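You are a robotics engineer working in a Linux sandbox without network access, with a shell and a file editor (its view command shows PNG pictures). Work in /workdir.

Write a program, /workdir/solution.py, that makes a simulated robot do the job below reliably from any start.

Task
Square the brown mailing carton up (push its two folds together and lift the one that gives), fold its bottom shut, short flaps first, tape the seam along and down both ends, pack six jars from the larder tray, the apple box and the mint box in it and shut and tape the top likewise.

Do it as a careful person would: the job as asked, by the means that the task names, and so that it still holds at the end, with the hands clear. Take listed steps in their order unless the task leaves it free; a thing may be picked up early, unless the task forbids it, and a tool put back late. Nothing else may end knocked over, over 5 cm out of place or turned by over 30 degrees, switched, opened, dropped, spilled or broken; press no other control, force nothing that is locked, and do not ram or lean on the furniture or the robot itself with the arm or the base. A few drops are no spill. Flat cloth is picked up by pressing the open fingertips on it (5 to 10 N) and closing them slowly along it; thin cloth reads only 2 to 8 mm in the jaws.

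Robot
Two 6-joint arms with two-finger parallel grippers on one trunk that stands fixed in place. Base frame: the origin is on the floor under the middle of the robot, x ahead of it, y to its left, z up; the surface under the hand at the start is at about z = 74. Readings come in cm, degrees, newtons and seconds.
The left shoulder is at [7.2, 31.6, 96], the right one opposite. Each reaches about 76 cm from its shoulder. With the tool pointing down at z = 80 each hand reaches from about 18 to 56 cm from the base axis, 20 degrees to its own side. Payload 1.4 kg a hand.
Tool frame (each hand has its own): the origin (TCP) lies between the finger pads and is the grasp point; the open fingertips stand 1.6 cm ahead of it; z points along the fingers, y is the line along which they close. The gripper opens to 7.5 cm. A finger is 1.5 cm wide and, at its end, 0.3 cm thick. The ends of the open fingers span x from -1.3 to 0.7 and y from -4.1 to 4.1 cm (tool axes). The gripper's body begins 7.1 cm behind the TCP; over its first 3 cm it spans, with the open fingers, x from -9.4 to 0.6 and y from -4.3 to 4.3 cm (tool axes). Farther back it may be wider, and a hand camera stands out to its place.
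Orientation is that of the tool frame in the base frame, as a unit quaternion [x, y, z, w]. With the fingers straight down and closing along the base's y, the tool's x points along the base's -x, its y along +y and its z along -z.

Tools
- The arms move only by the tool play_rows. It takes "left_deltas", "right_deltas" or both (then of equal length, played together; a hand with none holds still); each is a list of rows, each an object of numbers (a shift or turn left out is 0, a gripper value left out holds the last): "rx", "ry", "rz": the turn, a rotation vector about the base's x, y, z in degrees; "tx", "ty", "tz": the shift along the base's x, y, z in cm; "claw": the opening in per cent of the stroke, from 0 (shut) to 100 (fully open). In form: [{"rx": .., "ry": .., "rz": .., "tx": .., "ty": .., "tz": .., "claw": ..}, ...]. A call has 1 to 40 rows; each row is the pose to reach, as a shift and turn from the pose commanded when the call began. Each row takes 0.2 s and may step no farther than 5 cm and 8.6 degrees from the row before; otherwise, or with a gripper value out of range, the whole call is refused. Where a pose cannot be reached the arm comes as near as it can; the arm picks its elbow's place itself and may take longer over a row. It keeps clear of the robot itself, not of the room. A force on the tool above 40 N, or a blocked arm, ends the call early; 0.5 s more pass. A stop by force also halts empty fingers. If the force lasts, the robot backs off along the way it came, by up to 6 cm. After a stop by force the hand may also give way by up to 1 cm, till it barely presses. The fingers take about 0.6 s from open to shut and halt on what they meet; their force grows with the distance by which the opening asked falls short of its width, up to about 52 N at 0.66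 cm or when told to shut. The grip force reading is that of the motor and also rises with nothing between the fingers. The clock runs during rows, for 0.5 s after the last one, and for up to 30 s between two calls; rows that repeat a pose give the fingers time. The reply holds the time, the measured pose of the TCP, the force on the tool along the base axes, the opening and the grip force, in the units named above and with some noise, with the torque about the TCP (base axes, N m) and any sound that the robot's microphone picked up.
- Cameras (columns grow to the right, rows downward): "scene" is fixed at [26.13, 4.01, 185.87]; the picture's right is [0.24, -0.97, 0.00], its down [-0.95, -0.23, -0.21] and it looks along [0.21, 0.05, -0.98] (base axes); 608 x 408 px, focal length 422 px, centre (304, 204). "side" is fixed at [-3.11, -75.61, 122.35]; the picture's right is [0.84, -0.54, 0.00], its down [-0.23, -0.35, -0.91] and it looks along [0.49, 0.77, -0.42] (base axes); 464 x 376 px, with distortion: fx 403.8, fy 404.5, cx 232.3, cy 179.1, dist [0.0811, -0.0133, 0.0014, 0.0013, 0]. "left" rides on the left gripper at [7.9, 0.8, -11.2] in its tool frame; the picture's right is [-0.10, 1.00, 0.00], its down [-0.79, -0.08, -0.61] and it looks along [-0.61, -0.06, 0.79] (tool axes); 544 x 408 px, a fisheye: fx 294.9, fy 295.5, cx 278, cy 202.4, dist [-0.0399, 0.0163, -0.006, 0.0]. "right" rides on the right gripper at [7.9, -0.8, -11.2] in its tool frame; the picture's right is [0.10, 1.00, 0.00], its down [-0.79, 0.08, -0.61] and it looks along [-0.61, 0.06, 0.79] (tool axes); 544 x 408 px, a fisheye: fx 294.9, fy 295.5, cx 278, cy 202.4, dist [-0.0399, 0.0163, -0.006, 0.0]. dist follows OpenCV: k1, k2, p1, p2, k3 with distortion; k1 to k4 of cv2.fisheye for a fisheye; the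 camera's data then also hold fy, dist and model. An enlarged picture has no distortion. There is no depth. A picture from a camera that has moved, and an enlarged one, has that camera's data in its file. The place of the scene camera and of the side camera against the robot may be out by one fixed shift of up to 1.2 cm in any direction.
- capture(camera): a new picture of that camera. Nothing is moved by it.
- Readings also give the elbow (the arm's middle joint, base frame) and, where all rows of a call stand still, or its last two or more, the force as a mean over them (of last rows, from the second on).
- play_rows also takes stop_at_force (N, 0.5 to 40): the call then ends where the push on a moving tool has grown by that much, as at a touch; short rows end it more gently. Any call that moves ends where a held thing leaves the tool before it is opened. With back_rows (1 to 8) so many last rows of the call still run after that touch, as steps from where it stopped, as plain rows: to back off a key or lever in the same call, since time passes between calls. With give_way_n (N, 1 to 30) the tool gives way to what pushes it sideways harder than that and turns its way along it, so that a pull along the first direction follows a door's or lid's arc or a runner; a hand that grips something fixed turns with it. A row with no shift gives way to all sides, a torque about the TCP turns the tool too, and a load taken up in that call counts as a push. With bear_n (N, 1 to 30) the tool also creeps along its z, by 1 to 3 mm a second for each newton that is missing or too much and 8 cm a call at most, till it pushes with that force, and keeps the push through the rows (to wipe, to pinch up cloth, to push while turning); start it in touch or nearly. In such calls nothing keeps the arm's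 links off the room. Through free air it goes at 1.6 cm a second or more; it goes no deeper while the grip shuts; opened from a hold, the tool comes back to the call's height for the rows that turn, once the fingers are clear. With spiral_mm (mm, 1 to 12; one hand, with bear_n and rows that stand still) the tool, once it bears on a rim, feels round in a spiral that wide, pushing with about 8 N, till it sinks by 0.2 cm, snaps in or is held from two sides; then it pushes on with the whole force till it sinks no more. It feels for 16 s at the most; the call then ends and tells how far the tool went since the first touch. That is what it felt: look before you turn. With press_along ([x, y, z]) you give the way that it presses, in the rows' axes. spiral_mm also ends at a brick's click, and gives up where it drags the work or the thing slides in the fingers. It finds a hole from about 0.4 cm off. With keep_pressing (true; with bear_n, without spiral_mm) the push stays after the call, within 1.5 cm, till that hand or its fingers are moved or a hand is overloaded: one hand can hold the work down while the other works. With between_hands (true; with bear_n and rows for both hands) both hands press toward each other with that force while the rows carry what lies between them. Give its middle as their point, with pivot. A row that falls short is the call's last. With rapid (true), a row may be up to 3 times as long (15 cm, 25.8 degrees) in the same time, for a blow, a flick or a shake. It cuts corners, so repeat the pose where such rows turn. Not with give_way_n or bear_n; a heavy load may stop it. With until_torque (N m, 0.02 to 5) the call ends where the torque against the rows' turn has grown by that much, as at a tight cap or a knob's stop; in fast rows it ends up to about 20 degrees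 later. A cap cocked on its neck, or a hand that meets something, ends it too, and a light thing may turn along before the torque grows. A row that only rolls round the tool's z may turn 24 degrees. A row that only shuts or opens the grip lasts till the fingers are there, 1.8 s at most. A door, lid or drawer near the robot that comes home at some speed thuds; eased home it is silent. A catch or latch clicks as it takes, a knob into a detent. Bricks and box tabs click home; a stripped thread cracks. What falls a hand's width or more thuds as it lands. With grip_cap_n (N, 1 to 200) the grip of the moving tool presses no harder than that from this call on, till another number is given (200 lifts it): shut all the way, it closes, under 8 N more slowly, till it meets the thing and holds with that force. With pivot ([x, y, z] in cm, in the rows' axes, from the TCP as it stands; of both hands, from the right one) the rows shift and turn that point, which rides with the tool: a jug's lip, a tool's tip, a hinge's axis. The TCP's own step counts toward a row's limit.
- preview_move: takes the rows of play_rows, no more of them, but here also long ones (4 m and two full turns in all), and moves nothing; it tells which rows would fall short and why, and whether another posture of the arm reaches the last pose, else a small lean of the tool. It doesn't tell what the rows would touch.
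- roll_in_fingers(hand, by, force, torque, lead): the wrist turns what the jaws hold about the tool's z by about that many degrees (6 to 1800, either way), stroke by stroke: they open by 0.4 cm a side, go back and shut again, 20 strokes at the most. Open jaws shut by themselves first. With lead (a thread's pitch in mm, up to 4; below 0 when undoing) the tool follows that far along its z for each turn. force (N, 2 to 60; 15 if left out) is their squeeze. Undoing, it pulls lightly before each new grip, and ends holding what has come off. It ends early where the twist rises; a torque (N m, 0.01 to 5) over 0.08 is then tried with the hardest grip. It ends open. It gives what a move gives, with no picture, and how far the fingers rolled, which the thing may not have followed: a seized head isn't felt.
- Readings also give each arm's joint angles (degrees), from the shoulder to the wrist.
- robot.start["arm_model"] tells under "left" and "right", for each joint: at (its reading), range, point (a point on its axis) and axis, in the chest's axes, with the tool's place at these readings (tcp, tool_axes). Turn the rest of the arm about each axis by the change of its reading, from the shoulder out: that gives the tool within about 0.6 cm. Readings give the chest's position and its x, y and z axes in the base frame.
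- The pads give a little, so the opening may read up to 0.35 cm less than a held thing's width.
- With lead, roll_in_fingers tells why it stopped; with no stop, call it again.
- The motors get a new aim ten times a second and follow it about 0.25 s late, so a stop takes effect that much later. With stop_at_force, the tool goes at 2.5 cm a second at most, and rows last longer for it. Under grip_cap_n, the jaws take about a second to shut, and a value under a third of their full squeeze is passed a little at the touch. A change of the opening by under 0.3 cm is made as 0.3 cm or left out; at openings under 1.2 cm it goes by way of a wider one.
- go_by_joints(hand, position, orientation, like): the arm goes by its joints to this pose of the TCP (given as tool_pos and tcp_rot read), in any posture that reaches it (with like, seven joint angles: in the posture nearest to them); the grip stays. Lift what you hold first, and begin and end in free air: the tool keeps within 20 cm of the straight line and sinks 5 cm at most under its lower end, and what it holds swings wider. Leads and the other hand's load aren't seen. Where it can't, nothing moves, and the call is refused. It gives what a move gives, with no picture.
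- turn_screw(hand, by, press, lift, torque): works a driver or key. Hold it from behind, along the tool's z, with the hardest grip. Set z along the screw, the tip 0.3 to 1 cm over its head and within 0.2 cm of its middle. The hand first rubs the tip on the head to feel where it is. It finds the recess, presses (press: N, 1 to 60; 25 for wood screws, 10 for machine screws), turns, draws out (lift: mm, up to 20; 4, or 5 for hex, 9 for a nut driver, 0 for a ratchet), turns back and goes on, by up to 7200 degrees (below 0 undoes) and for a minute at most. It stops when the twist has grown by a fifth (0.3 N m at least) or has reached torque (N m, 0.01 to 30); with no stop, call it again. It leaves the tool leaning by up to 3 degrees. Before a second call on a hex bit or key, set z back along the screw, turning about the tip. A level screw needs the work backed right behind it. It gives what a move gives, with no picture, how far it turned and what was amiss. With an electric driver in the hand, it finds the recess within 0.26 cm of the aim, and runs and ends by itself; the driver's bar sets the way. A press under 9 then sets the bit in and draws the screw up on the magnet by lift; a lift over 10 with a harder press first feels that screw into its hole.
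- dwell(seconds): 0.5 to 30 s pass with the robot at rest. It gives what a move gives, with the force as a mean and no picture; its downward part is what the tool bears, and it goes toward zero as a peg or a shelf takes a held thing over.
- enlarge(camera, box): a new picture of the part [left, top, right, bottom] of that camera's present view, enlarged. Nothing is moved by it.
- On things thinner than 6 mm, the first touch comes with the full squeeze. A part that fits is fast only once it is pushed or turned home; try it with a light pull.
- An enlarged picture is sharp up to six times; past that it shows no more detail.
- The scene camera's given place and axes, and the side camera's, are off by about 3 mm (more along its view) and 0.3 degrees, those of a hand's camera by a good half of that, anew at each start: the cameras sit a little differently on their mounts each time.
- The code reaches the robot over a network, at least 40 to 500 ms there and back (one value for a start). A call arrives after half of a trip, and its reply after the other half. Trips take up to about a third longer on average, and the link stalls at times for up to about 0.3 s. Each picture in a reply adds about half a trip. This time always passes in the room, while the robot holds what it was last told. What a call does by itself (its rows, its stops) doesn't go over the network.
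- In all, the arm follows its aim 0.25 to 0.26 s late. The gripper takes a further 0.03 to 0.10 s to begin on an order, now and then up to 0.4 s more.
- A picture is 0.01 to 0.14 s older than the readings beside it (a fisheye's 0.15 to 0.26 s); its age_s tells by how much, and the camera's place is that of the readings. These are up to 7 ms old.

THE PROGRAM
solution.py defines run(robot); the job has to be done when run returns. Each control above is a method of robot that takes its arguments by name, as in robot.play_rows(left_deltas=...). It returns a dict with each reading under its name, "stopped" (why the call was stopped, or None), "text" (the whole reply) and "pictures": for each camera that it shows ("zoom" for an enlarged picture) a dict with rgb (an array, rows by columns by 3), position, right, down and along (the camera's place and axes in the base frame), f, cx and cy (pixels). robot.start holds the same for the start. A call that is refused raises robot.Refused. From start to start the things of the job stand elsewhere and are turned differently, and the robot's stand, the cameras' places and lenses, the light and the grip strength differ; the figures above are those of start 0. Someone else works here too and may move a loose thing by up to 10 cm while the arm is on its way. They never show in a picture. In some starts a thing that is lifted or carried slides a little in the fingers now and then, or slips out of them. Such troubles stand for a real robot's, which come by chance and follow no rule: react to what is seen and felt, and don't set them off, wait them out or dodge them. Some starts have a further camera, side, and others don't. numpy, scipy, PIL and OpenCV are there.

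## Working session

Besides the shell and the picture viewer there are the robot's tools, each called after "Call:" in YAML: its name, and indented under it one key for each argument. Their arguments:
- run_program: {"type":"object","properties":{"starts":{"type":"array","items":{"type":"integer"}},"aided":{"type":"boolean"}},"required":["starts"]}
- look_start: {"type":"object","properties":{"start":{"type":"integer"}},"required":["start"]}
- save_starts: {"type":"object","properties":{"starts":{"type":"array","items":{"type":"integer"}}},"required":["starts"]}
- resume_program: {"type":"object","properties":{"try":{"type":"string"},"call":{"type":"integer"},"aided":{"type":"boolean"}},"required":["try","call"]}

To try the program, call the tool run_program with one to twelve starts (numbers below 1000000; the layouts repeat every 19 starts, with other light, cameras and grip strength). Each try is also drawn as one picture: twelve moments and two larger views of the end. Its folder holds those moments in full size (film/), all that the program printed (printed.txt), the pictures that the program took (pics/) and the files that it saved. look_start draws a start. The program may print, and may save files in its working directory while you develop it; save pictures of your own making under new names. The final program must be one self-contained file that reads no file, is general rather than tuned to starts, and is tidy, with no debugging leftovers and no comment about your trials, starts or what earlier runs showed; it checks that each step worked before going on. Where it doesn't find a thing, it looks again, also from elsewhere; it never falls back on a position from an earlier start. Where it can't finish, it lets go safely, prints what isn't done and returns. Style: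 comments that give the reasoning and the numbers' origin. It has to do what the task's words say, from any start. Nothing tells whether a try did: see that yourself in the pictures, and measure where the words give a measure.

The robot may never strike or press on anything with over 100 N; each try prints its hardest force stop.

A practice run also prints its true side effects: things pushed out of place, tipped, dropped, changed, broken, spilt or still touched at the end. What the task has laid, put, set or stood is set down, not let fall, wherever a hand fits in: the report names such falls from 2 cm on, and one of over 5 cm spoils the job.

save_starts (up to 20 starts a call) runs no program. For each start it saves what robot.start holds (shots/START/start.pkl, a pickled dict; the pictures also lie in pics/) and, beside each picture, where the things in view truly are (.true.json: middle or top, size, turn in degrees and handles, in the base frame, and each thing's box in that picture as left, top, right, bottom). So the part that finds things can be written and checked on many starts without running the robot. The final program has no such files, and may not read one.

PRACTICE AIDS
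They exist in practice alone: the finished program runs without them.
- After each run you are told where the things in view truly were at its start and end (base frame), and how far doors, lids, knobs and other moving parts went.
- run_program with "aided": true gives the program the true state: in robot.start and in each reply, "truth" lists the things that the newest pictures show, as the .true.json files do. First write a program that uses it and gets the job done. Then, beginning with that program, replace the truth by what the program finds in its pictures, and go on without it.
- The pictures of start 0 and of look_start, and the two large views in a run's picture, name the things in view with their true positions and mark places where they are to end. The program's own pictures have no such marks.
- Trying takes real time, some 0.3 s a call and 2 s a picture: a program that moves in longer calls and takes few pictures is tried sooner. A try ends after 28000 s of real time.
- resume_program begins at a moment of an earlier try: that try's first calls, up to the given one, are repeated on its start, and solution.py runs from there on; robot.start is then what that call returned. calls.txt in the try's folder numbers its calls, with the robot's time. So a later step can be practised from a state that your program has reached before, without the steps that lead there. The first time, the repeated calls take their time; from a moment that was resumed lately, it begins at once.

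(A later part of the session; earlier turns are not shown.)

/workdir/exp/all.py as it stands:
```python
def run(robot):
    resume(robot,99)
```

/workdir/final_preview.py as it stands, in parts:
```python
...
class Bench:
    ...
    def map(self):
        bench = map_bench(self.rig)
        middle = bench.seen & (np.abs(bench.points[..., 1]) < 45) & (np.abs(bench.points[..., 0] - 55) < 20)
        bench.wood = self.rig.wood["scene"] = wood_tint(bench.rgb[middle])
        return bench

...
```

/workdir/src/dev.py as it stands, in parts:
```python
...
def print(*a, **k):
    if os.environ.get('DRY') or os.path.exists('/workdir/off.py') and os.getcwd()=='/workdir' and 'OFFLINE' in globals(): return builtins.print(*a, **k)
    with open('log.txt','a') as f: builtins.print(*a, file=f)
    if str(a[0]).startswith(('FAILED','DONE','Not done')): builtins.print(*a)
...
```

View /workdir/ends.png

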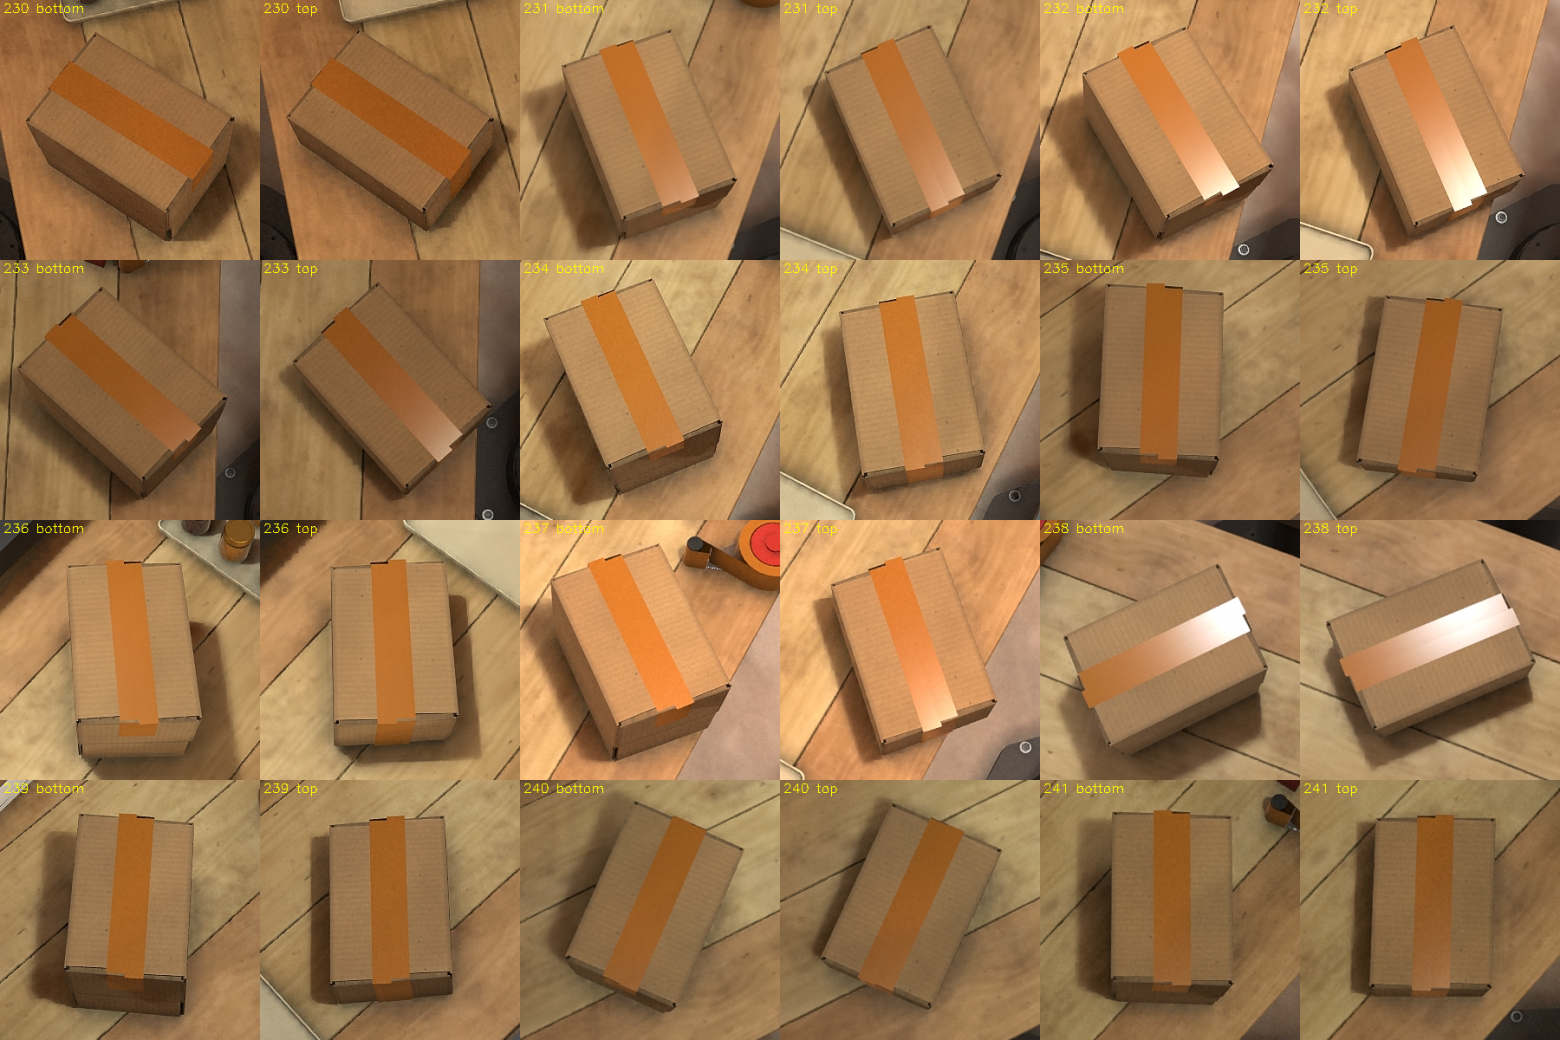

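```bash
cd /workdir && cat src/c_see.py src/d_calib.py src/e_xfit.py src/f_plan.py
```

```text
# ---------------------------------------------------------------- perception

def blur(a, sigma):
    return cv2.GaussianBlur(a, (0, 0), sigma)


def disc(radius):
    n = 2 * max(1, int(round(radius))) + 1
    return cv2.getStructuringElement(cv2.MORPH_ELLIPSE, (n, n))


def pick(image, px, mode=cv2.INTER_LINEAR):
    """The image's values at an array of pixels of any shape."""
    flat = np.ascontiguousarray(px, np.float32).reshape(-1, 2)
    n = len(flat)
    flat = np.pad(flat, ((0, -n % 1024), (0, 0))).reshape(-1, 1024, 2)
    out = cv2.remap(image, flat, None, mode)
    return out.reshape((-1,) + image.shape[2:])[:n].reshape(px.shape[:-1] + image.shape[2:])


def sample(view, pts, mask=None):
    """Colours of base-frame points in a view, and which of them it shows."""
    px = view.pixel(pts)
    if mask is None:
        mask = np.pad(np.ones(np.subtract(view.rgb.shape[:2], 4), np.uint8), 2)
    seen = (pick(mask, px, cv2.INTER_NEAREST) > 0) & ((pts - view.pose.p) @ view.pose.R[:, 2] > 1)
    return pick(view.rgb, px).astype(np.float32), seen


def grid(frame, xs, ys, res):
    """Points of a frame's x-y plane laid out as a map: x up, y to the left."""
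    X, Y = np.meshgrid(np.arange(xs[1], xs[0], -res), np.arange(ys[1], ys[0], -res), indexing="ij")
    return frame(np.stack([X, Y, np.zeros_like(X)], -1))


class BenchMap(View):
    """Enlarged scene pictures joined into one that looks straight down from the scene camera's place."""
    RES = 0.15
    XS, YS = (12.0, 88.0), (-72.0, 68.0)

    def __init__(self, tiles):
        self.points = grid(Pose((0, 0, TABLE)), self.XS, self.YS, self.RES)
        total, weight = 0.0, 0.0
        for tile in tiles:
            colours, seen = sample(tile, self.points)
            w = cv2.distanceTransform(seen.astype(np.uint8), cv2.DIST_L2, 3)
            total, weight = total + colours * w[..., None], weight + w
        self.seen = weight > 0
        eye = tiles[0].pose.p
        View.__init__(self, dict(
            rgb=(total / np.maximum(weight, 1e-3)[..., None]).round().astype(np.uint8), position=eye,
            right=-EY, down=-EX, along=-EZ, f=(eye[2] - TABLE) / self.RES,
            cx=(self.YS[1] - eye[1]) / self.RES + 0.5, cy=(self.XS[1] - eye[0]) / self.RES + 0.5))


def map_bench(rig):
    """Covers the bench with enlarged scene pictures of about 0.13 cm a pixel."""
    scene = rig.look("scene")
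    height, width = scene.rgb.shape[:2]
    px = scene.pixel(grid(Pose((0, 0, TABLE)), (18, 80), (-64, 58), 3.0)).reshape(-1, 2)
    px = px[np.all((px > 0) & (px < (width, height)), axis=1)]
    size = np.minimum(1.0, 0.13 * scene.f[0] / (scene.pose.p[2] - TABLE)) * vec(width, height)
    low, high = px.min(0), px.max(0)
    steps = [np.linspace(low[k], max(low[k], high[k] - size[k]), 1 + math.ceil(max(0, high[k] - low[k] - size[k]) / (size[k] - 6)))
             for k in (0, 1)]
    tiles = []
    for u in steps[0]:
        for v in steps[1]:
            corner = np.minimum(vec(u, v), vec(width, height) - size)
            if np.all((px >= corner) & (px <= corner + size), axis=1).sum() > 3:
                tiles.append(rig.zoom("scene", [*corner, *(corner + size)]))
    return BenchMap(tiles)


def log_colours(rgb):
    """Logarithms, so that a step between two colours is as strong in dim light as in bright."""
    return np.log(np.asarray(rgb, np.float32) + 8)


def find_flat_carton(bench):
    """The flat carton's frame (x toward its top flaps, y toward its left fold) by its outline, creases and two slots."""
    res, best = 0.2, (-np.inf, None)

    def score_map(frame, half):
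        pts = grid(frame, (-half, half), (-half - 6, half + 6), res)
        img = blur(log_colours(sample(bench, pts)[0]), 0.8)
        across, along = (np.minimum(np.linalg.norm(g, axis=-1), 0.06) for g in np.gradient(img, axis=(0, 1)))
        grey = img.mean(-1)
        slot = np.clip(np.minimum(np.roll(grey, 4, 1), np.roll(grey, -4, 1)) - grey, 0, 0.4)
        crease = np.clip(np.minimum(np.roll(grey, 4, 0), np.roll(grey, -4, 0)) - grey, -0.05, 0.08)

        def line(image, x, y, dx, dy):
            mean = cv2.blur(image, (max(1, round(dy / res)), max(1, round(dx / res))))
            return ndimage.shift(mean, (x / res, y / res), order=0)

        total = 0.0
        for s in (-1, 1):
            total = (total + np.log(0.01 + line(across, s * FLAT_WIDE / 2, 0, 0, FLAT_LONG - 2))
                     + np.log(0.01 + line(along, 0, s * FLAT_LONG / 2, FLAT_WIDE - 2, 0))
                     + np.log(0.03 + line(slot, s * 8.7, FLAT_LONG / 2 - WIDE - 0.1, 6, 0))
                     + np.log(0.07 + line(crease, s * DEEP / 2, 0, 0, FLAT_LONG - 2)))
        k = np.unravel_index(np.argmax(total), total.shape)
        return total[k], Pose(pts[k], frame.R)

    for yaw in np.arange(-40, 40.1, 2.0):
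        best = max(best, score_map(place(43, 0, yaw, TABLE + 1.1), 36), key=lambda b: b[0])
    rough = best[1]
    for turn in np.arange(-1.5, 1.6, 0.5):
        best = max(best, score_map(rough.turned(EZ, turn), 16), key=lambda b: b[0])
    return place(*best[1].p[:2], heading(best[1].R[:, 0]))


# --------------------------------------------------------------- calibration

def grain(rgb, valid, sigma):
    """The wood's pattern without light and shade: a band pass, scaled to even contrast."""
    g, k = log_colours(rgb.mean(-1)), valid.astype(np.float32)
    d = (blur(g * k, sigma) / (blur(k, sigma) + 1e-4) - blur(g * k, 3 * sigma) / (blur(k, 3 * sigma) + 1e-4)) * k
    return d / np.sqrt(blur(d * d, 5 * sigma) / (blur(k, 5 * sigma) + 1e-3) + 0.006 ** 2)


def beside_fingers(view):
    """Mask of a hand picture without the black gripper and the lens's dark corners."""
    dark = cv2.morphologyEx((view.rgb.max(-1) < 60).astype(np.uint8), cv2.MORPH_OPEN, np.ones((7, 7), np.uint8))
    mask = 1 - cv2.dilate(dark, np.ones((15, 15), np.uint8))
    mask[300:] = mask[:3] = mask[:, :3] = mask[:, -3:] = 0
    return mask


def locate_camera(bench, bare, view, pivot):
    """A hand camera's true pose, found by laying its picture of the bench over the map; None if they don't match."""
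    res, first = bench.RES, view.pose
    col, row = bench.pixel(vec(*(first.p + 10 * first.R[:, 2])[:2], TABLE)).astype(int)
    part = (slice(max(row - 200, 0), row + 200), slice(max(col - 200, 0), col + 200))
    pts, rgb, known = bench.points[part], bench.rgb[part].astype(np.float32), bare[part]
    near = np.linalg.norm(pts[..., :2] - first.p[:2], axis=-1) < 1.3 * (first.p[2] - TABLE)
    mask = beside_fingers(view)

    # The error is mostly a turn about the fingertips: try each yaw, and let a shift stand in for the tilt.
    wood, best = np.pad(grain(rgb[::2, ::2], known[::2, ::2], 1.0), 14), (-np.inf, None)
    for yaw in np.arange(-9, 9.1, 1.5):
        view.pose = first.turned(EZ, yaw, pivot)
        colours, seen = sample(view, pts[::2, ::2], mask)
        match = cv2.matchTemplate(wood, grain(colours, seen & near[::2, ::2], 1.0), cv2.TM_CCORR)
        shift = (14 - np.array(np.unravel_index(match.argmax(), match.shape))) * 2 * res
        best = max(best, (match.max(), view.pose.shifted(vec(*shift, 0))), key=lambda b: b[0])
    view.pose = best[1]

    # Gauss-Newton on all six freedoms; places that don't correlate (things, shadows) lose their weight.
    for sigma, skip, rounds in ((1.5, 2, 8), (1.0, 2, 6), (1.2, 1, 5)):
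        p, k, n = pts[::skip, ::skip], known[::skip, ::skip], near[::skip, ::skip]
        a = grain(rgb[::skip, ::skip], k, sigma)
        for _ in range(rounds):
            colours, seen = sample(view, p, mask)
            b = grain(colours, seen & n & k, sigma)
            use = cv2.erode((seen & n & k).astype(np.uint8), np.ones((5, 5), np.uint8)) > 0
            alike = (blur(a * b, 8 * sigma) / np.sqrt(blur(a * a, 8 * sigma) * blur(b * b, 8 * sigma) + 1e-3))[use]
            if use.sum() < 1000:
                return None
            weight = np.clip(alike, 0, 1) ** 3 / (1 + (a - b)[use] ** 2)
            slope = -np.stack(np.gradient((a + b) / 2), -1)[use] / (res * skip)
            ray = p[use] - view.pose.p
            normal = np.column_stack([slope, -(slope * ray[:, :2]).sum(1) / ray[:, 2]])
            J = np.hstack([normal, np.radians(np.cross(ray, normal))])
            change = 1.3 * np.linalg.solve(J.T @ (J * weight[:, None]) + np.eye(6), J.T @ (weight * (b - a)[use]))
            view.pose = Pose(view.pose.p + change[:3], from_rotvec(change[3:]) @ view.pose.R)
    good = (alike > 0.6).sum() > 8000 and np.abs(change).max() < 0.04
    return view.pose if good else None


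def fit_arms(shots, nadir):
    """Both arms' models and the map's scale from (side, joints, read tool pose, read camera pose, true camera pose)."""
    def misfits(x):
        models = {s: ArmModel(s, ArmModel.USUAL + x[14 * k:14 * k + 14] * ArmModel.SPREAD) for k, s in enumerate(SIDES)}
        rows = []
        for side, q, read, camera, found in shots:
            guess = models[side].true_pose(q, read) @ models[side].mount @ read.inv() @ camera
            place_ = nadir + (1 + 0.006 * x[28]) * (guess.p - nadir)
            rows.append(np.r_[(found.p - place_) / 0.07, rotvec(found.R @ guess.R.T) / 0.15])
        return models, np.array(rows)

    x = np.zeros(29)
    for loss in ("linear", "cauchy"):
        x = optimize.least_squares(lambda v: np.r_[misfits(v)[1].ravel(), v], x, loss=loss, f_scale=2.5, max_nfev=8).x
    models, rows = misfits(x)
    return models, 0.006 * x[28], np.sqrt((rows ** 2).mean(1))


# Looks for the left arm (the right one mirrors them): place, heading, lean, and turns about the tool's x and z.
CALIBRATION_LOOKS = (((38, 44, 96), 45, 15, 10, 0), ((52, 36, 94), -25, 25, -15, -20), ((54, 20, 93), 10, 15, 15, -35),
                     ((46, 16, 95), -45, 25, 0, 15), ((32, 18, 91), -10, 0, -15, -45), ((30, 30, 97), 0, 20, 20, 55),
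                     ((44, 40, 92), 15, 5, -20, 50), ((28, 44, 93), 50, 5, 0, -40))


def calibrate(rig, bench, bare):
    """The motors' readings are some degrees off: measure both arms against the scene camera's map."""
    shots, wood = [], {s: [] for s in SIDES}
    for rise in (0.0, 2.5):
        for (x, y, z), yaw, lean, swing, roll in CALIBRATION_LOOKS:
            goals = {}
            for side in SIDES:
                s = hand_sign(side)
                goals[side] = Pose((x - rise, s * y, z + rise), down(s * yaw, lean) @ rot(EX, s * swing) @ rot(EZ, s * roll))
            rig.move(**goals, step=4.5, turn=8.2, hold=1)
            for side, arm in rig.arms.items():
                view = rig.look(side)
                camera = arm.read @ (arm.at @ arm.model.mount).inv() @ view.pose
                found = locate_camera(bench, bare, view, arm.at.p)
                if found is not None:
                    shots.append((side, arm.q, arm.read, camera, found))
                    points = bench.points[bare][::40]
                    colours, seen = sample(view, points, beside_fingers(view))
                    wood[side].append(bench.wood + wood_tint(colours[seen]) - wood_tint(sample(bench, points[seen])[0]))
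        models, scale, misfit = fit_arms(shots, vec(*bench.pose.p[:2], TABLE))
        good = [sum(shot[0] == side and m < 2.5 for shot, m in zip(shots, misfit)) for side in SIDES]
        if min(good) >= 4:
            break
    else:
        raise Failed("the hand cameras could not be matched with the scene camera")
    for side, arm in rig.arms.items():
        arm.refit(models[side])
        rig.wood[side] = np.median(wood[side], axis=0)
    # A map that came out too large was taken from lower down than the camera's data say.
    rig.scene_drop = (bench.pose.p[2] - TABLE) * scale / (1 + scale)
    bench.pose = bench.pose.shifted(-rig.scene_drop * EZ)


# ----------------------------------------------------------- seeing the carton

class EdgeMap:
    """The straight edges of a picture, as vectors at twice their direction, so that an edge's two senses are one."""

    def __init__(self, view, hidden):
        self.view = view
        colours = log_colours(view.rgb)
        colours = 2 * colours - colours.mean(-1, keepdims=True)     # card and wood differ more in tint than in brightness
        # The flutes make a cut edge a row of dashes some 9 pixels apart, so steps are averaged over more than that length.
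        y, x = np.mgrid[-16:17, -16:17].astype(np.float32)
        field, total = 0, 0
        for angle in np.arange(12) * math.pi / 12:
            along, across = x * math.cos(angle) + y * math.sin(angle), y * math.cos(angle) - x * math.sin(angle)
            kernel = across * np.exp(-0.5 * ((along / 6.5) ** 2 + (across / 0.75) ** 2))
            energy = blur((cv2.filter2D(colours, -1, kernel / (kernel * across).sum()) ** 2).mean(-1), 1.0)
            field, total = field + energy[..., None] * np.float32([math.cos(2 * angle), math.sin(2 * angle)]), total + energy
        size, shown = np.sqrt(total) + 1e-6, (~hidden).astype(np.float32)
        field *= (shown / (size * (size + 0.01)))[..., None]
        # Taking off the wider neighbourhood leaves nothing of the wood's grain.
        self.fine, self.coarse = (np.dstack([(blur(field, a) - blur(field, b)) * gain * shown[..., None], shown])
                                  for a, b, gain in ((1.0, 6.0, 1.6), (2.5, 10.0, 2.0)))

    def score(self, points, ways, weights, shifts=np.zeros(3), coarse=False):
        """The length of edge (cm) found at these points, less a fifth of what is in view; one for each shift."""
        step = self.view.pixel(points + 0.1 * ways) - self.view.pixel(points)
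        u, v = step.T / (np.linalg.norm(step, axis=1) + 1e-9)
        wanted = np.column_stack([u * u - v * v, 2 * u * v, np.full(len(u), -0.2)]) * weights[:, None]
        found = pick(self.coarse if coarse else self.fine, self.view.pixel(points + shifts[..., None, :]))
        return (found * wanted).sum((-1, -2))


def carton_lines(carton, panels):
    """The carton's edges as (start, end, plainness, panel); an unbent crease hardly shows."""
    for k, (frame, half, length) in enumerate(panels):
        if k < 4:
            # A wall's frame is that of a flap folded down inside, so its x points inward.
            across = [(-0.1, length, 1.0)] + [(-0.2, DEEP - 0.8 * (k < FIRST), 0.3)] * (carton.height == ON_FLAPS)
        else:
            across = [(0.1, 0, np.interp(abs(carton.angles[k - 4]), [10, 40], [0.3, 1]))]
            across += [(0, length - TAPE_WIDTH / 2, 0.4) if carton.taped and k - 4 >= FIRST else (0, length, 1.0)]
        for x, z, weight in across:
            yield frame(x, -half, z), frame(x, half, z), weight, k
        for y in (-half, half):
            yield frame(0, y, 0), frame(0, y, length), 1.0, k


def carton_edges(carton, eye):
    """Points along the edges that the carton does not itself hide from the eye, their directions and weights (cm as seen)."""
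    panels, rows = carton.panels(), []
    for a, b, weight, k in carton_lines(carton, panels):
        size = np.linalg.norm(np.cross(b - a, unit(a + b - 2 * eye)))
        n = math.ceil(size / 0.8)
        rows.append(np.column_stack([a + np.outer((np.arange(n) + 0.5) / n, b - a), np.tile([*unit(b - a), weight * size / n, k], (n, 1))]))
    rows = np.vstack(rows)
    for k, (frame, half, length) in enumerate(panels):
        p, e = frame.inv()(rows[:, :3]), frame.inv()(eye)
        t = p[:, 0] / (p[:, 0] - e[0] + 1e-9)
        hit = np.abs(p + t[:, None] * (e - p) - (0, 0, length / 2))
        rows = rows[(rows[:, 7] == k) | (np.abs(p[:, 0]) < 0.22) | (t < 0) | (hit[:, 1] > half + 0.1) | (hit[:, 2] > length / 2 + 0.1)]
    points, ways, weights = rows[:, :3], rows[:, 3:6], rows[:, 6]

    # Edges that fall together in the picture share one edge's worth.
    sight = points - eye
    sight /= np.linalg.norm(sight, axis=1, keepdims=True)
    normal = np.cross(sight, ways)
    normal /= np.linalg.norm(normal, axis=1, keepdims=True) + 1e-9
    seen = sight * np.linalg.norm(points.mean(0) - eye)
    i, j = spatial.cKDTree(seen).query_pairs(1.0, output_type="ndarray").T
    apart = seen[i] - seen[j]
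    aside = (apart * normal[i]).sum(1)
    along = np.sqrt(np.maximum((apart ** 2).sum(1) - aside ** 2, 0))
    alike = np.maximum(1 - along / 0.8, 0) * np.exp(-(aside / 0.45) ** 2) * (normal[i] * normal[j]).sum(1) ** 8
    crowd = weights + np.bincount(i, alike * weights[j], len(rows)) + np.bincount(j, alike * weights[i], len(rows))
    return points, ways, weights / np.maximum(crowd / 0.8, 1)


Fit = collections.namedtuple("Fit", "score share carton")


def fit_carton(edges, guess, reach, turn, flaps=(), skews=()):
    """The carton within reach cm and turn degrees of the guess that the edges bear out best, with the length and
    the share of its edges that are found. The named flaps may have any angle, and the walls any of the skews."""
    eye, middle = edges.view.pose.p, guess.middle

    def doubt(c):
        """In cm of edge: what it takes to believe in a change."""
        return (3 * min(np.linalg.norm(c.middle - middle) / 4, 1) + 3 * min(c.pose.gap(guess.pose)[1] / 12, 1)
                + 0.05 * abs(c.skew - guess.skew) + 0.08 * np.minimum(np.abs(np.subtract(c.angles, guess.angles)), 60).sum())

    def score(c):
        return edges.score(*carton_edges(c, eye)) - doubt(c)

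    def slide(c, coarse):
        points, ways, weights = carton_edges(c, eye)

        def moved_score(pose):
            move = pose @ Pose(-middle)
            return edges.score(move(points), ways @ move.R.T, weights, coarse=coarse) - doubt(c.changed(move @ c.pose))

        return c.changed(climb(moved_score, Pose(middle), 0.3 if coarse else 0.15)[0] @ Pose(-middle) @ c.pose)

    def bend(c):
        for flap in flaps:
            c = max((c.changed(flap=flap, angle=a) for a in [c.angles[flap], *range(-24, 109, 4)]), key=score)
        # Of a lying carton mostly the upper wall shows, so that keeps its place.
        shifts = [WIDE / 2 * (level(c.skew) - level(s))[1] * c.lying for s in skews]
        return max([c] + [c.changed(c.pose @ Pose(d * EX), s) for d, s in zip(shifts, skews)], key=score)

    span = np.arange(-reach, reach + 0.01, 0.5)
    shifts = np.stack(np.meshgrid(span, span, [0.0]), -1).reshape(-1, 3)
    trials = []
    for yaw in np.arange(-turn, turn + 0.01, 2.5):
        pose = guess.pose.turned(EZ, yaw, middle)
        scores = edges.score(*(a[::2] for a in carton_edges(guess.changed(pose), eye)), shifts, True)
        trials += [(scores[k], pose.shifted(shifts[k])) for k in np.argsort(-scores)[:8]]
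    starts = [guess.pose]
    for _, pose in sorted(trials, key=lambda t: -t[0]):
        if len(starts) < 4 and all(pose.gap(p)[0] > 1.1 or pose.gap(p)[1] > 4 for p in starts[1:]):
            starts.append(pose)
    fits = sorted((slide(slide(guess.changed(pose), True), False) for pose in starts), key=score)
    found = max((slide(bend(c), False) for c in fits[-2:]), key=score)
    points, ways, weights = carton_edges(found, eye)
    in_view = weights @ pick(edges.fine, edges.view.pixel(points))[:, 2]
    length = edges.score(points, ways, weights)
    return Fit(length, length / (in_view + 5), found)


# ------------------------------------------------------------------ planning

def best(candidates, margins, enough=2.0):
    """The first candidate with enough margin everywhere, or else the one whose least margin is greatest; and that margin."""
    found, most = None, -np.inf
    for candidate in candidates:
        least = np.inf
        for margin in margins(candidate):
            least = min(least, margin)
            if least <= most:
                break
        else:
            found, most = candidate, least
            if most >= enough:
                break
    return found, most


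def places(xs, ys, yaws, near):
    """Poses on a grid at the height of a given one, the nearest to it first."""
    poses = [(x, y, yaw) for x in xs for y in ys for yaw in yaws]
    poses.sort(key=lambda p: math.hypot(p[0] - near.p[0], p[1] - near.p[1], wrap(p[2] - heading(near.R[:, 0])) / 4))
    return (place(*p, near.p[2]) for p in poses)


class Work:
    """The room that a stage of the job takes, in the carton's frame: holds (side, pose, claw), loose shapes, and the
    points that need the bench under them."""

    def __init__(self, holds, shapes, feet):
        self.holds, self.shapes, self.feet = holds, shapes, feet

    def at(self, frame):
        return Work([(s, frame @ p, c) for s, p, c in self.holds], [placed(frame, b) for b in self.shapes], frame(self.feet))


def squaring_work():
    holds = [("left", left_stop(1.2), 0), ("right", right_lift(2, 1.2), 100)] + [("right", right_lift(a), 100) for a in (50, 90)]
    holds += [("right", right_straddle(a), 100) for a in (92, 132)] + [(s, drag(s), 0) for s in SIDES]
    wall = lattice((-FLAT_WIDE / 2, -WIDE, 0), (FLAT_WIDE / 2, 0, 0))
    shapes = [lattice((-FLAT_WIDE / 2, -FLAT_LONG / 2, 0.5), (FLAT_WIDE / 2, FLAT_LONG / 2, 0.5)),
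              placed(Pose((0, FLAT_LONG / 2, 0), rot(EX, -135)), wall)]
    return Work(holds, shapes, brick((-6, -FLAT_LONG / 2, 0), (6, FLAT_LONG / 2, 0)))


def raising_work(carton, goal, slant):
    path = raising(carton, goal, slant)
    poses = [path[0].shifted(-5 * path[0].R[:, 2]), *path[::2], goal @ flap_hold(carton.height, slant, 0)]
    return Work([("left", p, 60) for p in poses], [], [])


def sealing_work(height):
    guns = [gun_at(height, *p) for p in ((-16, -5, -10), (-10, 1.7, 0), (8, 1.2, 25), (12.55, -5, 50), (12.55, -5, 26))]
    holds = [("right", short_fold(f, height, a), 0) for f in (NEAR, FAR) for a in (0, 45, 105)]
    holds += [("left", fork(f, height, a)[0], 60) for f in (FIRST, SECOND) for a in (0, 52, 90)]
    holds += [("right", bar(height, 0), 0), ("right", bar(height, 6), 0), ("right", pin(height), 0)]
    holds += [("right", g @ TAPE_GRIP, 30) for g in guns]
    holds += [("right", pose, 0) for pose in spreading(height)]
    if height == ON_BOTTOM:
        for k, slot in enumerate(SLOTS):
            hold = slot_pose(slot, JAR_HEIGHT if k < 6 else BOX[2]) @ top_grip(0, slot.lean)
            holds += [("left" if k < 6 else "right", hold.shifted(rise * EZ), 75) for rise in (0, 6)]
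    body = lattice((-11.4, -7.9, 0), (11.4, 7.9, height + FLAP), 2.5)
    return Work(holds, [body] + [placed(g, Gun.balls) for g in guns], brick((-7, -3.5, 0), (7, 3.5, 0)) * (1.25 if height == ON_FLAPS else 1))


def laying_work():
    """In the frame of the spot over which the carton is laid down."""
    first, raised, last = BEFORE_PINCH @ Pose(PINCH), Pose((0, 3, PINCH_CLEAR)), Pose((0, 0, PINCH_LYING))
    holds = [(s, p, 0) for s in SIDES for p in (BEFORE_PINCH @ lid_drag(s), beside_pinch(s, first), pinch(s, raised),
                                                pinch(s, last), beside_pinch(s, last))]
    return Work(holds, [lattice((-11.4, -9, 0), (11.4, 15, 18), 2.5)], brick((-8.7, -6, 0), (8.7, 3.4, 0)))
```

```bash
cd /workdir && cat src/e_world.py
```

```text
# ------------------------------------------------------- things and their holds

HOVER = 7.0       # the height over a grip from which a thing is looked at, and to which it is lifted
UPRIGHT, ON_SIDE, ON_FACE, UPSIDE_DOWN = np.eye(3), rot(EY, 90), rot(EX, 90), rot(EX, 180)


def claw_for(gap):
    return 100 * min(gap, STROKE) / STROKE


def underhand(hold):
    """Whether one finger lies under what they grip."""
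    return bool(abs(hold.R[2, 1]) >= 0.25)


def backed_off(hold, distance):
    """A hold left straight upward, or along the fingers if it is underhand."""
    return hold.shifted(distance * (-hold.R[:, 2] if underhand(hold) else EZ))


def top_grip(yaw, lean):
    """The pads on the upper 1.8 cm of a jar or box; the hand leans toward its camera."""
    return tip_at(vec(0, 0, -0.7), down(yaw, -lean), vec(-0.3, 0, 0.5))


class Thing:
    """A loose thing. Its kind has a shape (balls), a weight (N) that acts at its middle, and its rests, the proper one first.

    home is where it was first taken from; a fallen one has yet to be found, in whatever rest.
    slack is how far it can slide down between the fingers and still be held.
    """
    squeeze, slack = 200, 1.75

    def __init__(self, name, pose=None):
        self.name, self.pose, self.home, self.fallen = name, pose, None, False

    @property
    def centre(self):
        return self.pose(self.middle)

    @property
    def rest(self):
        return max(self.rests, key=lambda r: r.pose.R[2] @ self.pose.R[2])

    @property
    def top(self):
        """Where fingertips can press on it."""
        return vec(*self.centre[:2], np.max(self.shape()[:, 2:].sum(1)))

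    def shape(self, pose=None):
        return placed(pose or self.pose, self.balls)

    def distance(self, balls):
        return Balls(self.shape()).distance(balls)

    def grips(self):
        """By its top while it stands; else across its middle, at a slant that lets the hand stand it up."""
        if self.rest is self.rests[0]:
            return [top_grip(yaw, -lean) for lean in range(0, 71, 10) for yaw in self.yaws]
        return [tip_at(self.middle, down(yaw, s * lean), vec(-0.3, 0, 0.7))
                for lean in (40, 55, 30, 70, 90, 110, 125, 145, 170, 10) for s in (1, -1) for yaw in self.yaws]


class Jar(Thing):
    weight, middle, tall, yaws = 1.5, vec(0, 0, -JAR_HEIGHT / 2), JAR_HEIGHT, range(0, 360, 30)
    balls = np.vstack([ring(vec(0, 0, z), JAR_RADIUS - 0.8, 8, 0.8) for z in (-0.8, -5.8)] + [chain((0, 0, -2.5), (0, 0, -4.1), JAR_RADIUS)])
    whole = [(0.7, ("gold", "red", "label"), JAR_SOLIDS), (0.3, ("gold",), LID_SOLIDS)]
    rests = [Rest(UPRIGHT, middle, JAR_HEIGHT / 2, [(1, ("gold",), LID_SOLIDS)], (0, 0, 0), 2.1, 0, 0.4),
             Rest(ON_SIDE, middle, JAR_RADIUS, whole, middle, 2.1, 360, 0.3),
             Rest(UPSIDE_DOWN, middle, JAR_HEIGHT / 2, whole, middle, 2.1, 0, 0.3)]

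    def jaws(self, grip):
        """Its width between the fingers in this grip."""
        return 2 * JAR_RADIUS


class Box(Thing):
    weight, middle, tall, yaws = 0.5, vec(0, 0, -BOX[2] / 2), BOX[2], range(0, 360, 90)
    balls = np.column_stack([brick(BOX * (-0.5, -0.5, -1) + 0.7, BOX * (0.5, 0.5, 0) - 0.7), np.full(27, 0.85)])
    squeeze = 12      # light card is spoilt by a hard grip

    def __init__(self, name, colour):
        Thing.__init__(self, name)
        whole = [(1, (colour, "label"), BOX_SOLIDS)]
        # The label sits nearer to the top, which tells the ends of a lying box apart.
        self.rests = [Rest(UPRIGHT, self.middle, BOX[2] / 2, whole, (0, 0, 0), 1.5, 180, 0.28),
                      Rest(ON_FACE, self.middle, BOX[1] / 2, whole + [(-0.1, (colour,), LABEL_SOLIDS)], self.middle, 1.5, 360, 0.3),
                      Rest(ON_SIDE, self.middle, BOX[0] / 2, whole, self.middle, 1.5, 180, 0.3)]

    def jaws(self, grip):
        return BOX[0] if abs(grip.R[0, 1]) > 0.7 else BOX[1]


class Gun(Thing):
    weight, middle, slack = 3.7, vec(4, 1.5, 0), 4.3
    balls = np.vstack([ring(HUB + z * EZ, 4.0, 14, 1.35) for z in (-1.5, 1.3)] + [
        chain((-12, 0, 0), (0, 0, 0), 1.3), chain(ROLLER - 1.7 * EZ, ROLLER + 1.7 * EZ, ROLLER_RADIUS),
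        chain((15.5, 0, -2), (15.5, 0, 2), 0.9), chain((16, -3, -2.2), (1, -2, -2.2), 0.7),
        chain((15.5, 0, -2.2), (9, 2, -2.2), 0.7), chain((-1, -0.8, -2.2), (-1, 3, -2.2), 0.7)])
    rests = [Rest(UPRIGHT, middle, GUN_Z, [(1, ("red",), GUN_SOLIDS)], HUB + 2.5 * EZ, 3.3, 360, 0.42),
             Askew(ON_ROLL[0])]

    @property
    def rest(self):
        return self.rests[int(self.pose.R[2, 2] < LYING_FLAT)]

    @property
    def top(self):
        return self.pose(HUB) + (GUN_Z * abs(self.pose.R[2, 2]) + ROLL_RADIUS * np.linalg.norm(self.pose.R[2, :2])) * EZ

    def jaws(self, grip):
        return 5.2 if grip.p[0] > 0 else 2.2

    def grips(self):
        """A fallen gun is taken across its roll and plate, or by its handle from any side."""
        if self.rest is self.rests[0]:
            return HANDLE_GRIPS
        grips = [Pose(HUB + 3.7 * level(np.clip(way, -150, -60)) - 0.2 * EZ, tool_axes(-level(way), level(way + camera)))
                 for way in sorted(range(-180, 30, 15), key=lambda w: abs(w + 90)) for camera in (90, -90)]
        grips += [Pose((x, 0, 0), rot(EX, face + roll) @ down(yaw, lean)) @ Pose(0.5 * EZ)
                  for roll in (0, 20, -20) for x in (-3.6, -6) for face in (0, 90, 180, 270)
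                  for yaw, lean in ((0, 25), (0, 45), (0, 10), (180, 0), (180, 25), (180, -25))]
        return [g for g in grips if (self.pose @ g).R[2, 2] < -0.3 and all(
            self.distance(placed(backed_off(self.pose @ g, back), hand_shape(min(self.jaws(g) + 3, STROKE)))) > gap
            for back, gap in ((0, 0.5), (3, 0.5), (HOVER, 2)))]


# Only with the camera over the roll can the arm reach all the poses of taping; where the gun lies at first,
# it can only be reached with the camera toward the handle's end.
TAPE_GRIP = Pose((-1.6, 0, -0.7), down(180))
HANDLE_GRIPS = [Pose((-3.4, 0, z), rot(EX, roll) @ down(0, lean)) for roll in (0, 20, -20) for z in (-0.7, 0.2)
                for lean in (25, 12, 38, 50)] + [TAPE_GRIP] + [Pose((-3.4, 0, -0.7), down(180, lean)) for lean in (15, 30)]


def tilted(gun, angle):
    """The gun that lies flat at this pose, raised over the rim of its roll and the end of its handle."""
    rim = HUB + ROLL_RADIUS * level(110.6) - GUN_Z * EZ
    return gun @ Pose(-0.5 * EZ * (angle > 0)).turned(level(20.6), -angle, rim)


# The carton's frame lies under its middle, z toward the flaps that are worked on, x toward the left arm.
# The flaps are named by the way they face; FIRST and SECOND are the long ones in the order of folding.
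NEAR, FAR, FIRST, SECOND = range(4)
FACING = (EX, -EX, -EY, EY)
HALF_LONG, HALF_WIDE, HINGE_TO_EDGE = (LONG + CARD) / 2, (WIDE + CARD) / 2, 7.6
# Height of the long flaps' hinges with the carton on its open flaps, and on its shut bottom; the short ones' lie 0.4 lower.
ON_FLAPS, ON_BOTTOM, FLOOR = 17.2, 9.8, 0.75


def flap_frame(flap, height, angle):
    """At the middle of a flap's hinge: x out of its outer face, z toward its free edge. Upright is 0 degrees, shut 90."""
    out, short = FACING[flap], flap in (NEAR, FAR)
    along = np.cross(EZ, out)
    hinge = out * (HALF_LONG if short else HALF_WIDE) + (height - 0.4 * short) * EZ
    return Pose(hinge, np.column_stack([out, along, EZ])).turned(along, -angle)


def on_flap(flap, height, angle, radius, shift=0.0):
    return flap_frame(flap, height, angle)(CARD / 2, 0, radius) + shift


class Carton:
    """The opened carton; skew is the angle by which its walls are out of square."""

    def __init__(self, pose, height, angles=(0, 0, 0, 0), skew=0.0, taped=False):
        self.pose, self.height, self.angles, self.skew, self.taped = pose, height, list(angles), skew, taped

    @property
    def lying(self):
        return self.pose.R[2, 2] < 0.5

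    @property
    def middle(self):
        return self.pose(0, 0, self.height - DEEP / 2)

    def changed(self, pose=None, skew=None, flap=None, angle=None):
        angles = [angle if k == flap else a for k, a in enumerate(self.angles)]
        return Carton(pose or self.pose, self.height, angles, self.skew if skew is None else skew, self.taped)

    def released(self):
        """With neither hand nor tape on them, flaps spring back to some 55 degrees; a long one keeps the short ones down."""
        angles = [a if k < FIRST and self.angles[FIRST] > 30 else min(a, 55) for k, a in enumerate(self.angles)]
        return Carton(self.pose, self.height, angles, self.skew)

    def panels(self):
        """The four walls and the four flaps, each as its frame (see flap_frame), half width and length."""
        sin, cos = level(self.skew)[1::-1]
        along, across = WIDE / 2 * sin, WIDE / 2 * (1 - cos)
        sheared = [Pose(across * EY).turned(EZ, self.skew, LONG / 2 * FACING[k] + across * EY) for k in (NEAR, FAR)]
        sheared += [Pose((along, 2 * across, 0)), Pose((-along, 0, 0))]
        walls = [(k, 180, ((WIDE, LONG)[k >= FIRST] + CARD * cos) / 2, self.height - 0.4 * (k < FIRST)) for k in range(4)]
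        flaps = [(k, a, (7.2, LONG / 2)[k >= FIRST], HINGE_TO_EDGE) for k, a in enumerate(self.angles)]
        return [(self.pose @ sheared[k] @ flap_frame(k, self.height, a), half, length) for k, a, half, length in walls + flaps]

    def distance(self, balls):
        return min(Block(frame @ Pose((0, 0, length / 2)), (CARD, 2 * half, length)).distance(balls) for frame, half, length in self.panels())


# Squaring, in the flat carton's frame. The lower long wall stays on the bench; the short wall to its right swings up.
LEFT_STOP, RIGHT_LIFT = vec(-0.3, -0.3, 1.6), vec(-0.3, -STROKE / 2, 1.6)
SWING_Y = FLAT_LONG / 2 - LONG
FLAT = 2        # degrees at which the short walls of the flat carton stand
# Seen from above, the upper wall hides the others unless they are some 15 degrees out of square.
LYING_SKEWS = (0, *range(-88, -15, 2))
STANDING_SKEWS = range(-14, 15, 2)


def drag(side):
    """Shut fingertips on top of the flat carton; leaning, they reach further."""
    return tip_at(vec(-2, 11 * hand_sign(side), 1.0), down(0, 20, -30 * hand_sign(side)))


def left_stop(apart=0.0, rise=0.0):
    """The shut left fingers stand on the bench at the left fold, leaning out so that the wall can rise past them."""
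    return tip_at(vec(-2, FLAT_LONG / 2 + apart, 0.33 + rise), rot(EX, -30) @ down(), LEFT_STOP)


def right_lift(angle, apart=0.0, rise=0.0):
    """The outer right finger's inner face on the right fold, with the short wall raised to this angle."""
    fold = vec(-2, SWING_Y, 0.23 + rise) + rot(EX, -angle) @ vec(0, -WIDE, 0) - apart * EY
    return tip_at(fold, rot(EX, 14 + angle / 6) @ down(), RIGHT_LIFT)


def right_straddle(angle, lean=12, drop=1.45):
    """The right hand astride the upper right corner: one finger beside the short wall, the other on top of the carton."""
    a = math.radians(angle)
    corner = vec(-2, SWING_Y - WIDE * math.cos(a), 0.7 + WIDE * math.sin(a))
    point = corner + vec(0, drop / math.tan(a) - CARD / math.sin(a), -drop)
    return tip_at(point, rot(EY, -22) @ rot(EX, lean) @ down(), RIGHT_LIFT)


def tube(flat, angle):
    """The carton that lay flat there, its bottom flaps toward the robot, with its short walls raised to this angle."""
    middle = vec(FLAT_WIDE / 2, SWING_Y + LONG / 2 - WIDE / 2 * math.cos(math.radians(angle)), WIDE / 2 + CARD)
    return Carton(flat @ Pose(middle, np.column_stack([EY, -EZ, -EX])), ON_FLAPS, skew=angle - 90)


SLANTS = (42, 36, 48, 30, 54)


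def flap_hold(height, slant, bend):
    """The left hand on the upper long flap. It comes in at a slant and bends the flap out, as a level wrist is out of reach."""
    hold = Pose((0.5, -HALF_WIDE, height + 5.9), tool_axes(rot(EY, slant) @ -EZ, EX))
    return hold.turned(EX, bend, vec(0, -HALF_WIDE, height))


def raising(carton, goal, slant):
    """The left hand's way from the carton as it lies or stands to where it is to stand; the carton keeps 2 cm above the bench."""
    tall, start = carton.height + HINGE_TO_EDGE, carton.pose
    middle, hull = vec(0, 0, tall / 2), brick((-11, -7.85, 0), (11, 7.85, tall))
    turn, path = wrap(heading(goal.R[:, 0]) - heading(start.R[:, 0])), []
    for t in np.linspace(0, 1, 13):
        R = rot(EZ, t * turn) @ start.R @ rot(EX, 90 * t * carton.lying)
        pose = tip_at((1 - t) * start(middle) + t * goal(middle), R, middle)
        pose = pose.shifted((TABLE + 2 * min(1, 8 * t) - pose(hull)[:, 2].min()) * EZ)
        path.append(pose @ flap_hold(carton.height, slant, (18 - 8 * t) * carton.lying))
    return path


# Folding, in the carton's frame. The empty carton weighs 1 N and a flap resists with 3 to 4 N, so every
# push on a flap has to point mostly downward, or the carton slides or tips.
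TIP_EDGE = vec(0.3, 0, 1.6)
FORK_X = {FIRST: 8.2, SECOND: 6.5}


def short_fold(flap, height, angle):
    """The nearly level backs of the shut right fingers on a short flap's edge; late in the fold, their tips on its face."""
    R = rot(EX, -14 if flap == FAR else -8) @ down(heading(-FACING[flap]), -30)
    up_the_back = np.interp(angle, [0, 45, 65, 75], [3, 2.4, 2, 0])
    point = on_flap(flap, height, angle, np.interp(angle, [65, 75], [HINGE_TO_EDGE, 5.6]), -0.5 * EY)
    return tip_at(point, R, vec(-0.5, 0, 1.6) + up_the_back * vec(-0.69, 0, -0.72))


def spreading(height):
    """The shut right fingers between the long flaps, 1.6 cm below their edges: in the middle, and against either one."""
    return [tip_at(vec(0, y, height + 6), rot(EX, -30) @ down(0, -10)) for y in (0, 8.8, -9.5, 0)]


def bar(height, rise):
    """The right hand laid on its back: fingertips and heel, 11 cm apart, hold both short flaps down."""
    return tip_at(vec(5.8, 2.8, height - 0.22 + rise), rot(EX, -2 * max(rise - 2, 0)) @ down(180, -35), vec(-0.5, 0, 1.6))


def fork(flap, height, angle, wider=0.0):
    """The left hand astride a long flap, and its opening. The outer pad bears on the edge, where it does not slip,
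    and the inner fingertip keeps it there; then the hand stands up and opens, so that both tips end on the lid."""
    out = FACING[flap]
    axis = np.cross(out, EZ)
    if flap == FIRST:
        gap = np.interp(angle, [0, 10, 20, 30, 40, 52, 62, 72, 82, 90], [3.1, 2.25, 1.65, 1.2, 0.8, 0.8, 1.7, 2.6, 3.1, 3.3])
        roll = np.interp(angle, [52, 62, 72, 82, 90], [50, 44, 22, 8, 0])
    else:       # the hand stands up early, so that the inner tip crosses the first flap's edge 1.3 cm above it
        gap = np.interp(angle, [0, 20, 40, 52, 60, 68, 90], [3.6, 2.6, 2.0, 2.0, 3.4, 4.8, 4.8])
        roll = np.interp(angle, [52, 62, 72, 82, 90], [50, 24, 8, 3, 0])
    R = rot(axis, roll) @ down(180, 58)
    depth = np.interp(angle, [0, 40, 60, 80], [1.8, 1.6, 1.6, 1.9])
    point = on_flap(flap, height, angle, HINGE_TO_EDGE, FORK_X[flap] * EX) - depth * rot(axis, max(angle, roll)) @ EZ
    return tip_at(point, R, vec(0.5, np.sign(out @ R[:, 1]) * (gap + wider) / 2, 1.6)), gap + wider


def pin(height):
    """The shut right fingers on the first long flap, 2 cm clear of the arc of the second one's edge."""
    return tip_at(on_flap(FIRST, height, 90, 5.0, -2 * EX), down(-90, 18), TIP_EDGE)


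def corner_holds(height):
    """The left fingers on the lid's near corner. The hand leans far out, so that the forearm passes beside the gun's handle;
    the fingers stay side by side, since the edge of one that lies flat on the lid digs into it."""
    return [tip_at(vec(9.3, -6.3, height + 0.25), rot(level(90 + toward), -lean) @ down(toward + roll), TIP_EDGE)
            for lean, toward, roll in ((55, 140, 30), (60, 140, 15), (64, 130, 15))]


# The roller's way round the near corner (x, height over the lid, the gun's pitch), clear of the corner itself.
ROUND_CORNER = ((10.3, 1.5, 38), (12.2, 1.5, 44), (13.1, 0.6, 48), (13.1, -1.3, 50))


def gun_at(height, x, z, pitch, y=0.0):
    """The gun in the carton's frame, by its roller's place over the lid; at no pitch it hangs straight down."""
    R = rot(EY, pitch) @ np.column_stack([-EZ, -EX, EY])
    return tip_at(vec(x, y, height + 0.25 + z), R, ROLLER)


# Where the standing carton's end walls are pinched to lay it down: level with its weight, and 4 cm beside it.
PINCH = vec(0, 4, 10.8)
PINCH_TIPS = dict(left=vec(-0.5, 0, 1.6), right=vec(0.6, 0, 1.6))
PINCH_LYING = PINCH[1] + HALF_WIDE + CARD / 2       # its height when the carton lies
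PINCH_CLEAR = 17.5                                  # and when the carton's farthest corner swings 1.5 cm over the bench
BEFORE_PINCH = Pose(-EY)                            # where it stands beforehand, seen from the spot where it is laid down


def lid_drag(side, height=ON_FLAPS, off_seam=5.5):
    """Shut fingertips on opposite ends of the two long flaps, where they have the most leverage to turn the carton."""
    s = hand_sign(side)
    return tip_at(vec(9 * s, -off_seam * s, height + 0.25), down(-130 - 15 * s, 36))


def pinch(side, axis, apart=0.0):
    """One corner of a shut hand's tips on an end wall, so that the carton can swing round the axis frame's x."""
    R = down(160, 60) @ rot(EZ, -90) if side == "left" else down(-40, 55) @ rot(EZ, 65)
    return axis @ tip_at((HALF_LONG + CARD / 2 + apart) * hand_sign(side) * EX, R, PINCH_TIPS[side])


def beside_pinch(side, axis):
    pose = pinch(side, axis, 2)
    return pose.shifted(3 * EZ - 5 * pose.R[:, 2])


def laid_down(spot):
    """The taped carton as it lies with its pinched places over this spot, its open flaps toward the robot."""
    return Carton(spot @ Pose((0, PINCH[2] - ON_BOTTOM - HINGE_TO_EDGE, HALF_WIDE + CARD / 2), np.column_stack([EX, -EZ, EY])), ON_BOTTOM)


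# Places in the carton for six jars and then the boxes: x, y, the hand's heading, its lean toward the camera, and the offset
# at which it comes down. They are the outcome of a numerical search for the widest gap, 0.9 cm, that hand and load keep
# on their way down from the flaps and from what is packed before.
Slot = collections.namedtuple("Slot", "x y yaw lean dx dy")
SLOTS = [Slot(*s) for s in (
    (4.3, 4.7, 279, 2, -0.8, -1.0), (7.9, 0.3, 169, 3, -0.7, -1.8), (4.3, -4.4, 133, 10, -2.1, 0.6), (0.9, -0.1, 186, 0, -1.4, 0.2),
    (-2.0, -4.7, 90, 3, -2.9, 0.9), (-1.5, 4.7, 274, 3, -2.9, -0.9), (-7.7, -2.6, 363, 23, 0.7, 2.3), (-7.2, 4.0, 309, 5, 0.2, -0.6))]


def slot_pose(slot, tall):
    return Pose((slot.x, slot.y, FLOOR + tall), rot(EZ, slot.yaw))
```

```bash
cd /workdir && cat > unused.py <<'EOF'
import ast,re,sys,collections
src=open(sys.argv[1]).read(); t=ast.parse(src)
loads=collections.Counter(n.id for n in ast.walk(t) if isinstance(n,ast.Name) and isinstance(n.ctx,ast.Load))
attrs=collections.Counter(n.attr for n in ast.walk(t) if isinstance(n,ast.Attribute) and isinstance(n.ctx,ast.Load))
for n in t.body:
    names=[]
    if isinstance(n,(ast.FunctionDef,ast.ClassDef)): names=[n.name]
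    elif isinstance(n,ast.Assign): names=[x.id for g in n.targets for x in ast.walk(g) if isinstance(x,ast.Name)]
    elif isinstance(n,(ast.Import,ast.ImportFrom)): names=[a.asname or a.name for a in n.names]
    for x in names:
        if not loads[x]: print('unused top',x)
    if isinstance(n,ast.ClassDef):
        for m in n.body:
            if isinstance(m,ast.FunctionDef) and not attrs[m.name] and not m.name.startswith('__'): print('unused method',n.name,m.name)
for n in ast.walk(t):
    if isinstance(n,ast.Attribute) and isinstance(n.ctx,ast.Store) and not attrs[n.attr]: print('unused attr',n.attr,n.lineno)
    if isinstance(n,ast.FunctionDef):
        L={x.id for x in ast.walk(n) if isinstance(x,ast.Name) and isinstance(x.ctx,ast.Load)}
        S={x.id for x in ast.walk(n) if isinstance(x,ast.Name) and isinstance(x.ctx,ast.Store)}|{a.arg for a in n.args.args}
        u=S-L-{'_','self'}
        if u: print('unused local',n.name,n.lineno,u)
import builtins
defined={x.id for x in ast.walk(t) if isinstance(x,ast.Name) and isinstance(x.ctx,ast.Store)}|{n.name for n in ast.walk(t) if isinstance(n,(ast.FunctionDef,ast.ClassDef))}|{a.arg for a in ast.walk(t) if isinstance(a,ast.arg)}|{a.asname or a.name for n in ast.walk(t) if isinstance(n,(ast.Import,ast.ImportFrom)) for a in n.names}|{n.name for n in ast.walk(t) if isinstance(n,ast.ExceptHandler)}
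print('undefined',[x for x in loads if x not in defined and not hasattr(builtins,x)])
print('longest',max(map(len,src.splitlines())), sum(len(l)>130 for l in src.splitlines()))
EOF
python3 unused.py final_preview.py
```

```text
unused method View at_height
unused top run
unused local jaws 1176 {'grip'}
undefined []
longest 142 22
```

```bash
cd /workdir && grep -n "at_height\|\.ray(" src/*.py exp/all.py dryall.py | cut -c1-140; ls shots/113* ; cat edit.py
```

```text
src/a_base.py:329:    def at_height(self, px, z):
src/a_base.py:330:        d = self.ray(px)
pics
start.pkl
def sub(path, old, new, n=1):
    path='/workdir/src/'+path.replace('.py','')+'.py'
    s=open(path).read(); assert s.count(old)>=1, (path, old[:70]); open(path,'w').write(s.replace(old,new) if n==0 else s.replace(old,new,n))
def between(path, a, b, new):
    path='/workdir/src/'+path.replace('.py','')+'.py'
    s=open(path).read(); i=s.index(a); j=s.index(b,i) if b else len(s); open(path,'w').write(s[:i]+new+s[j:])
```

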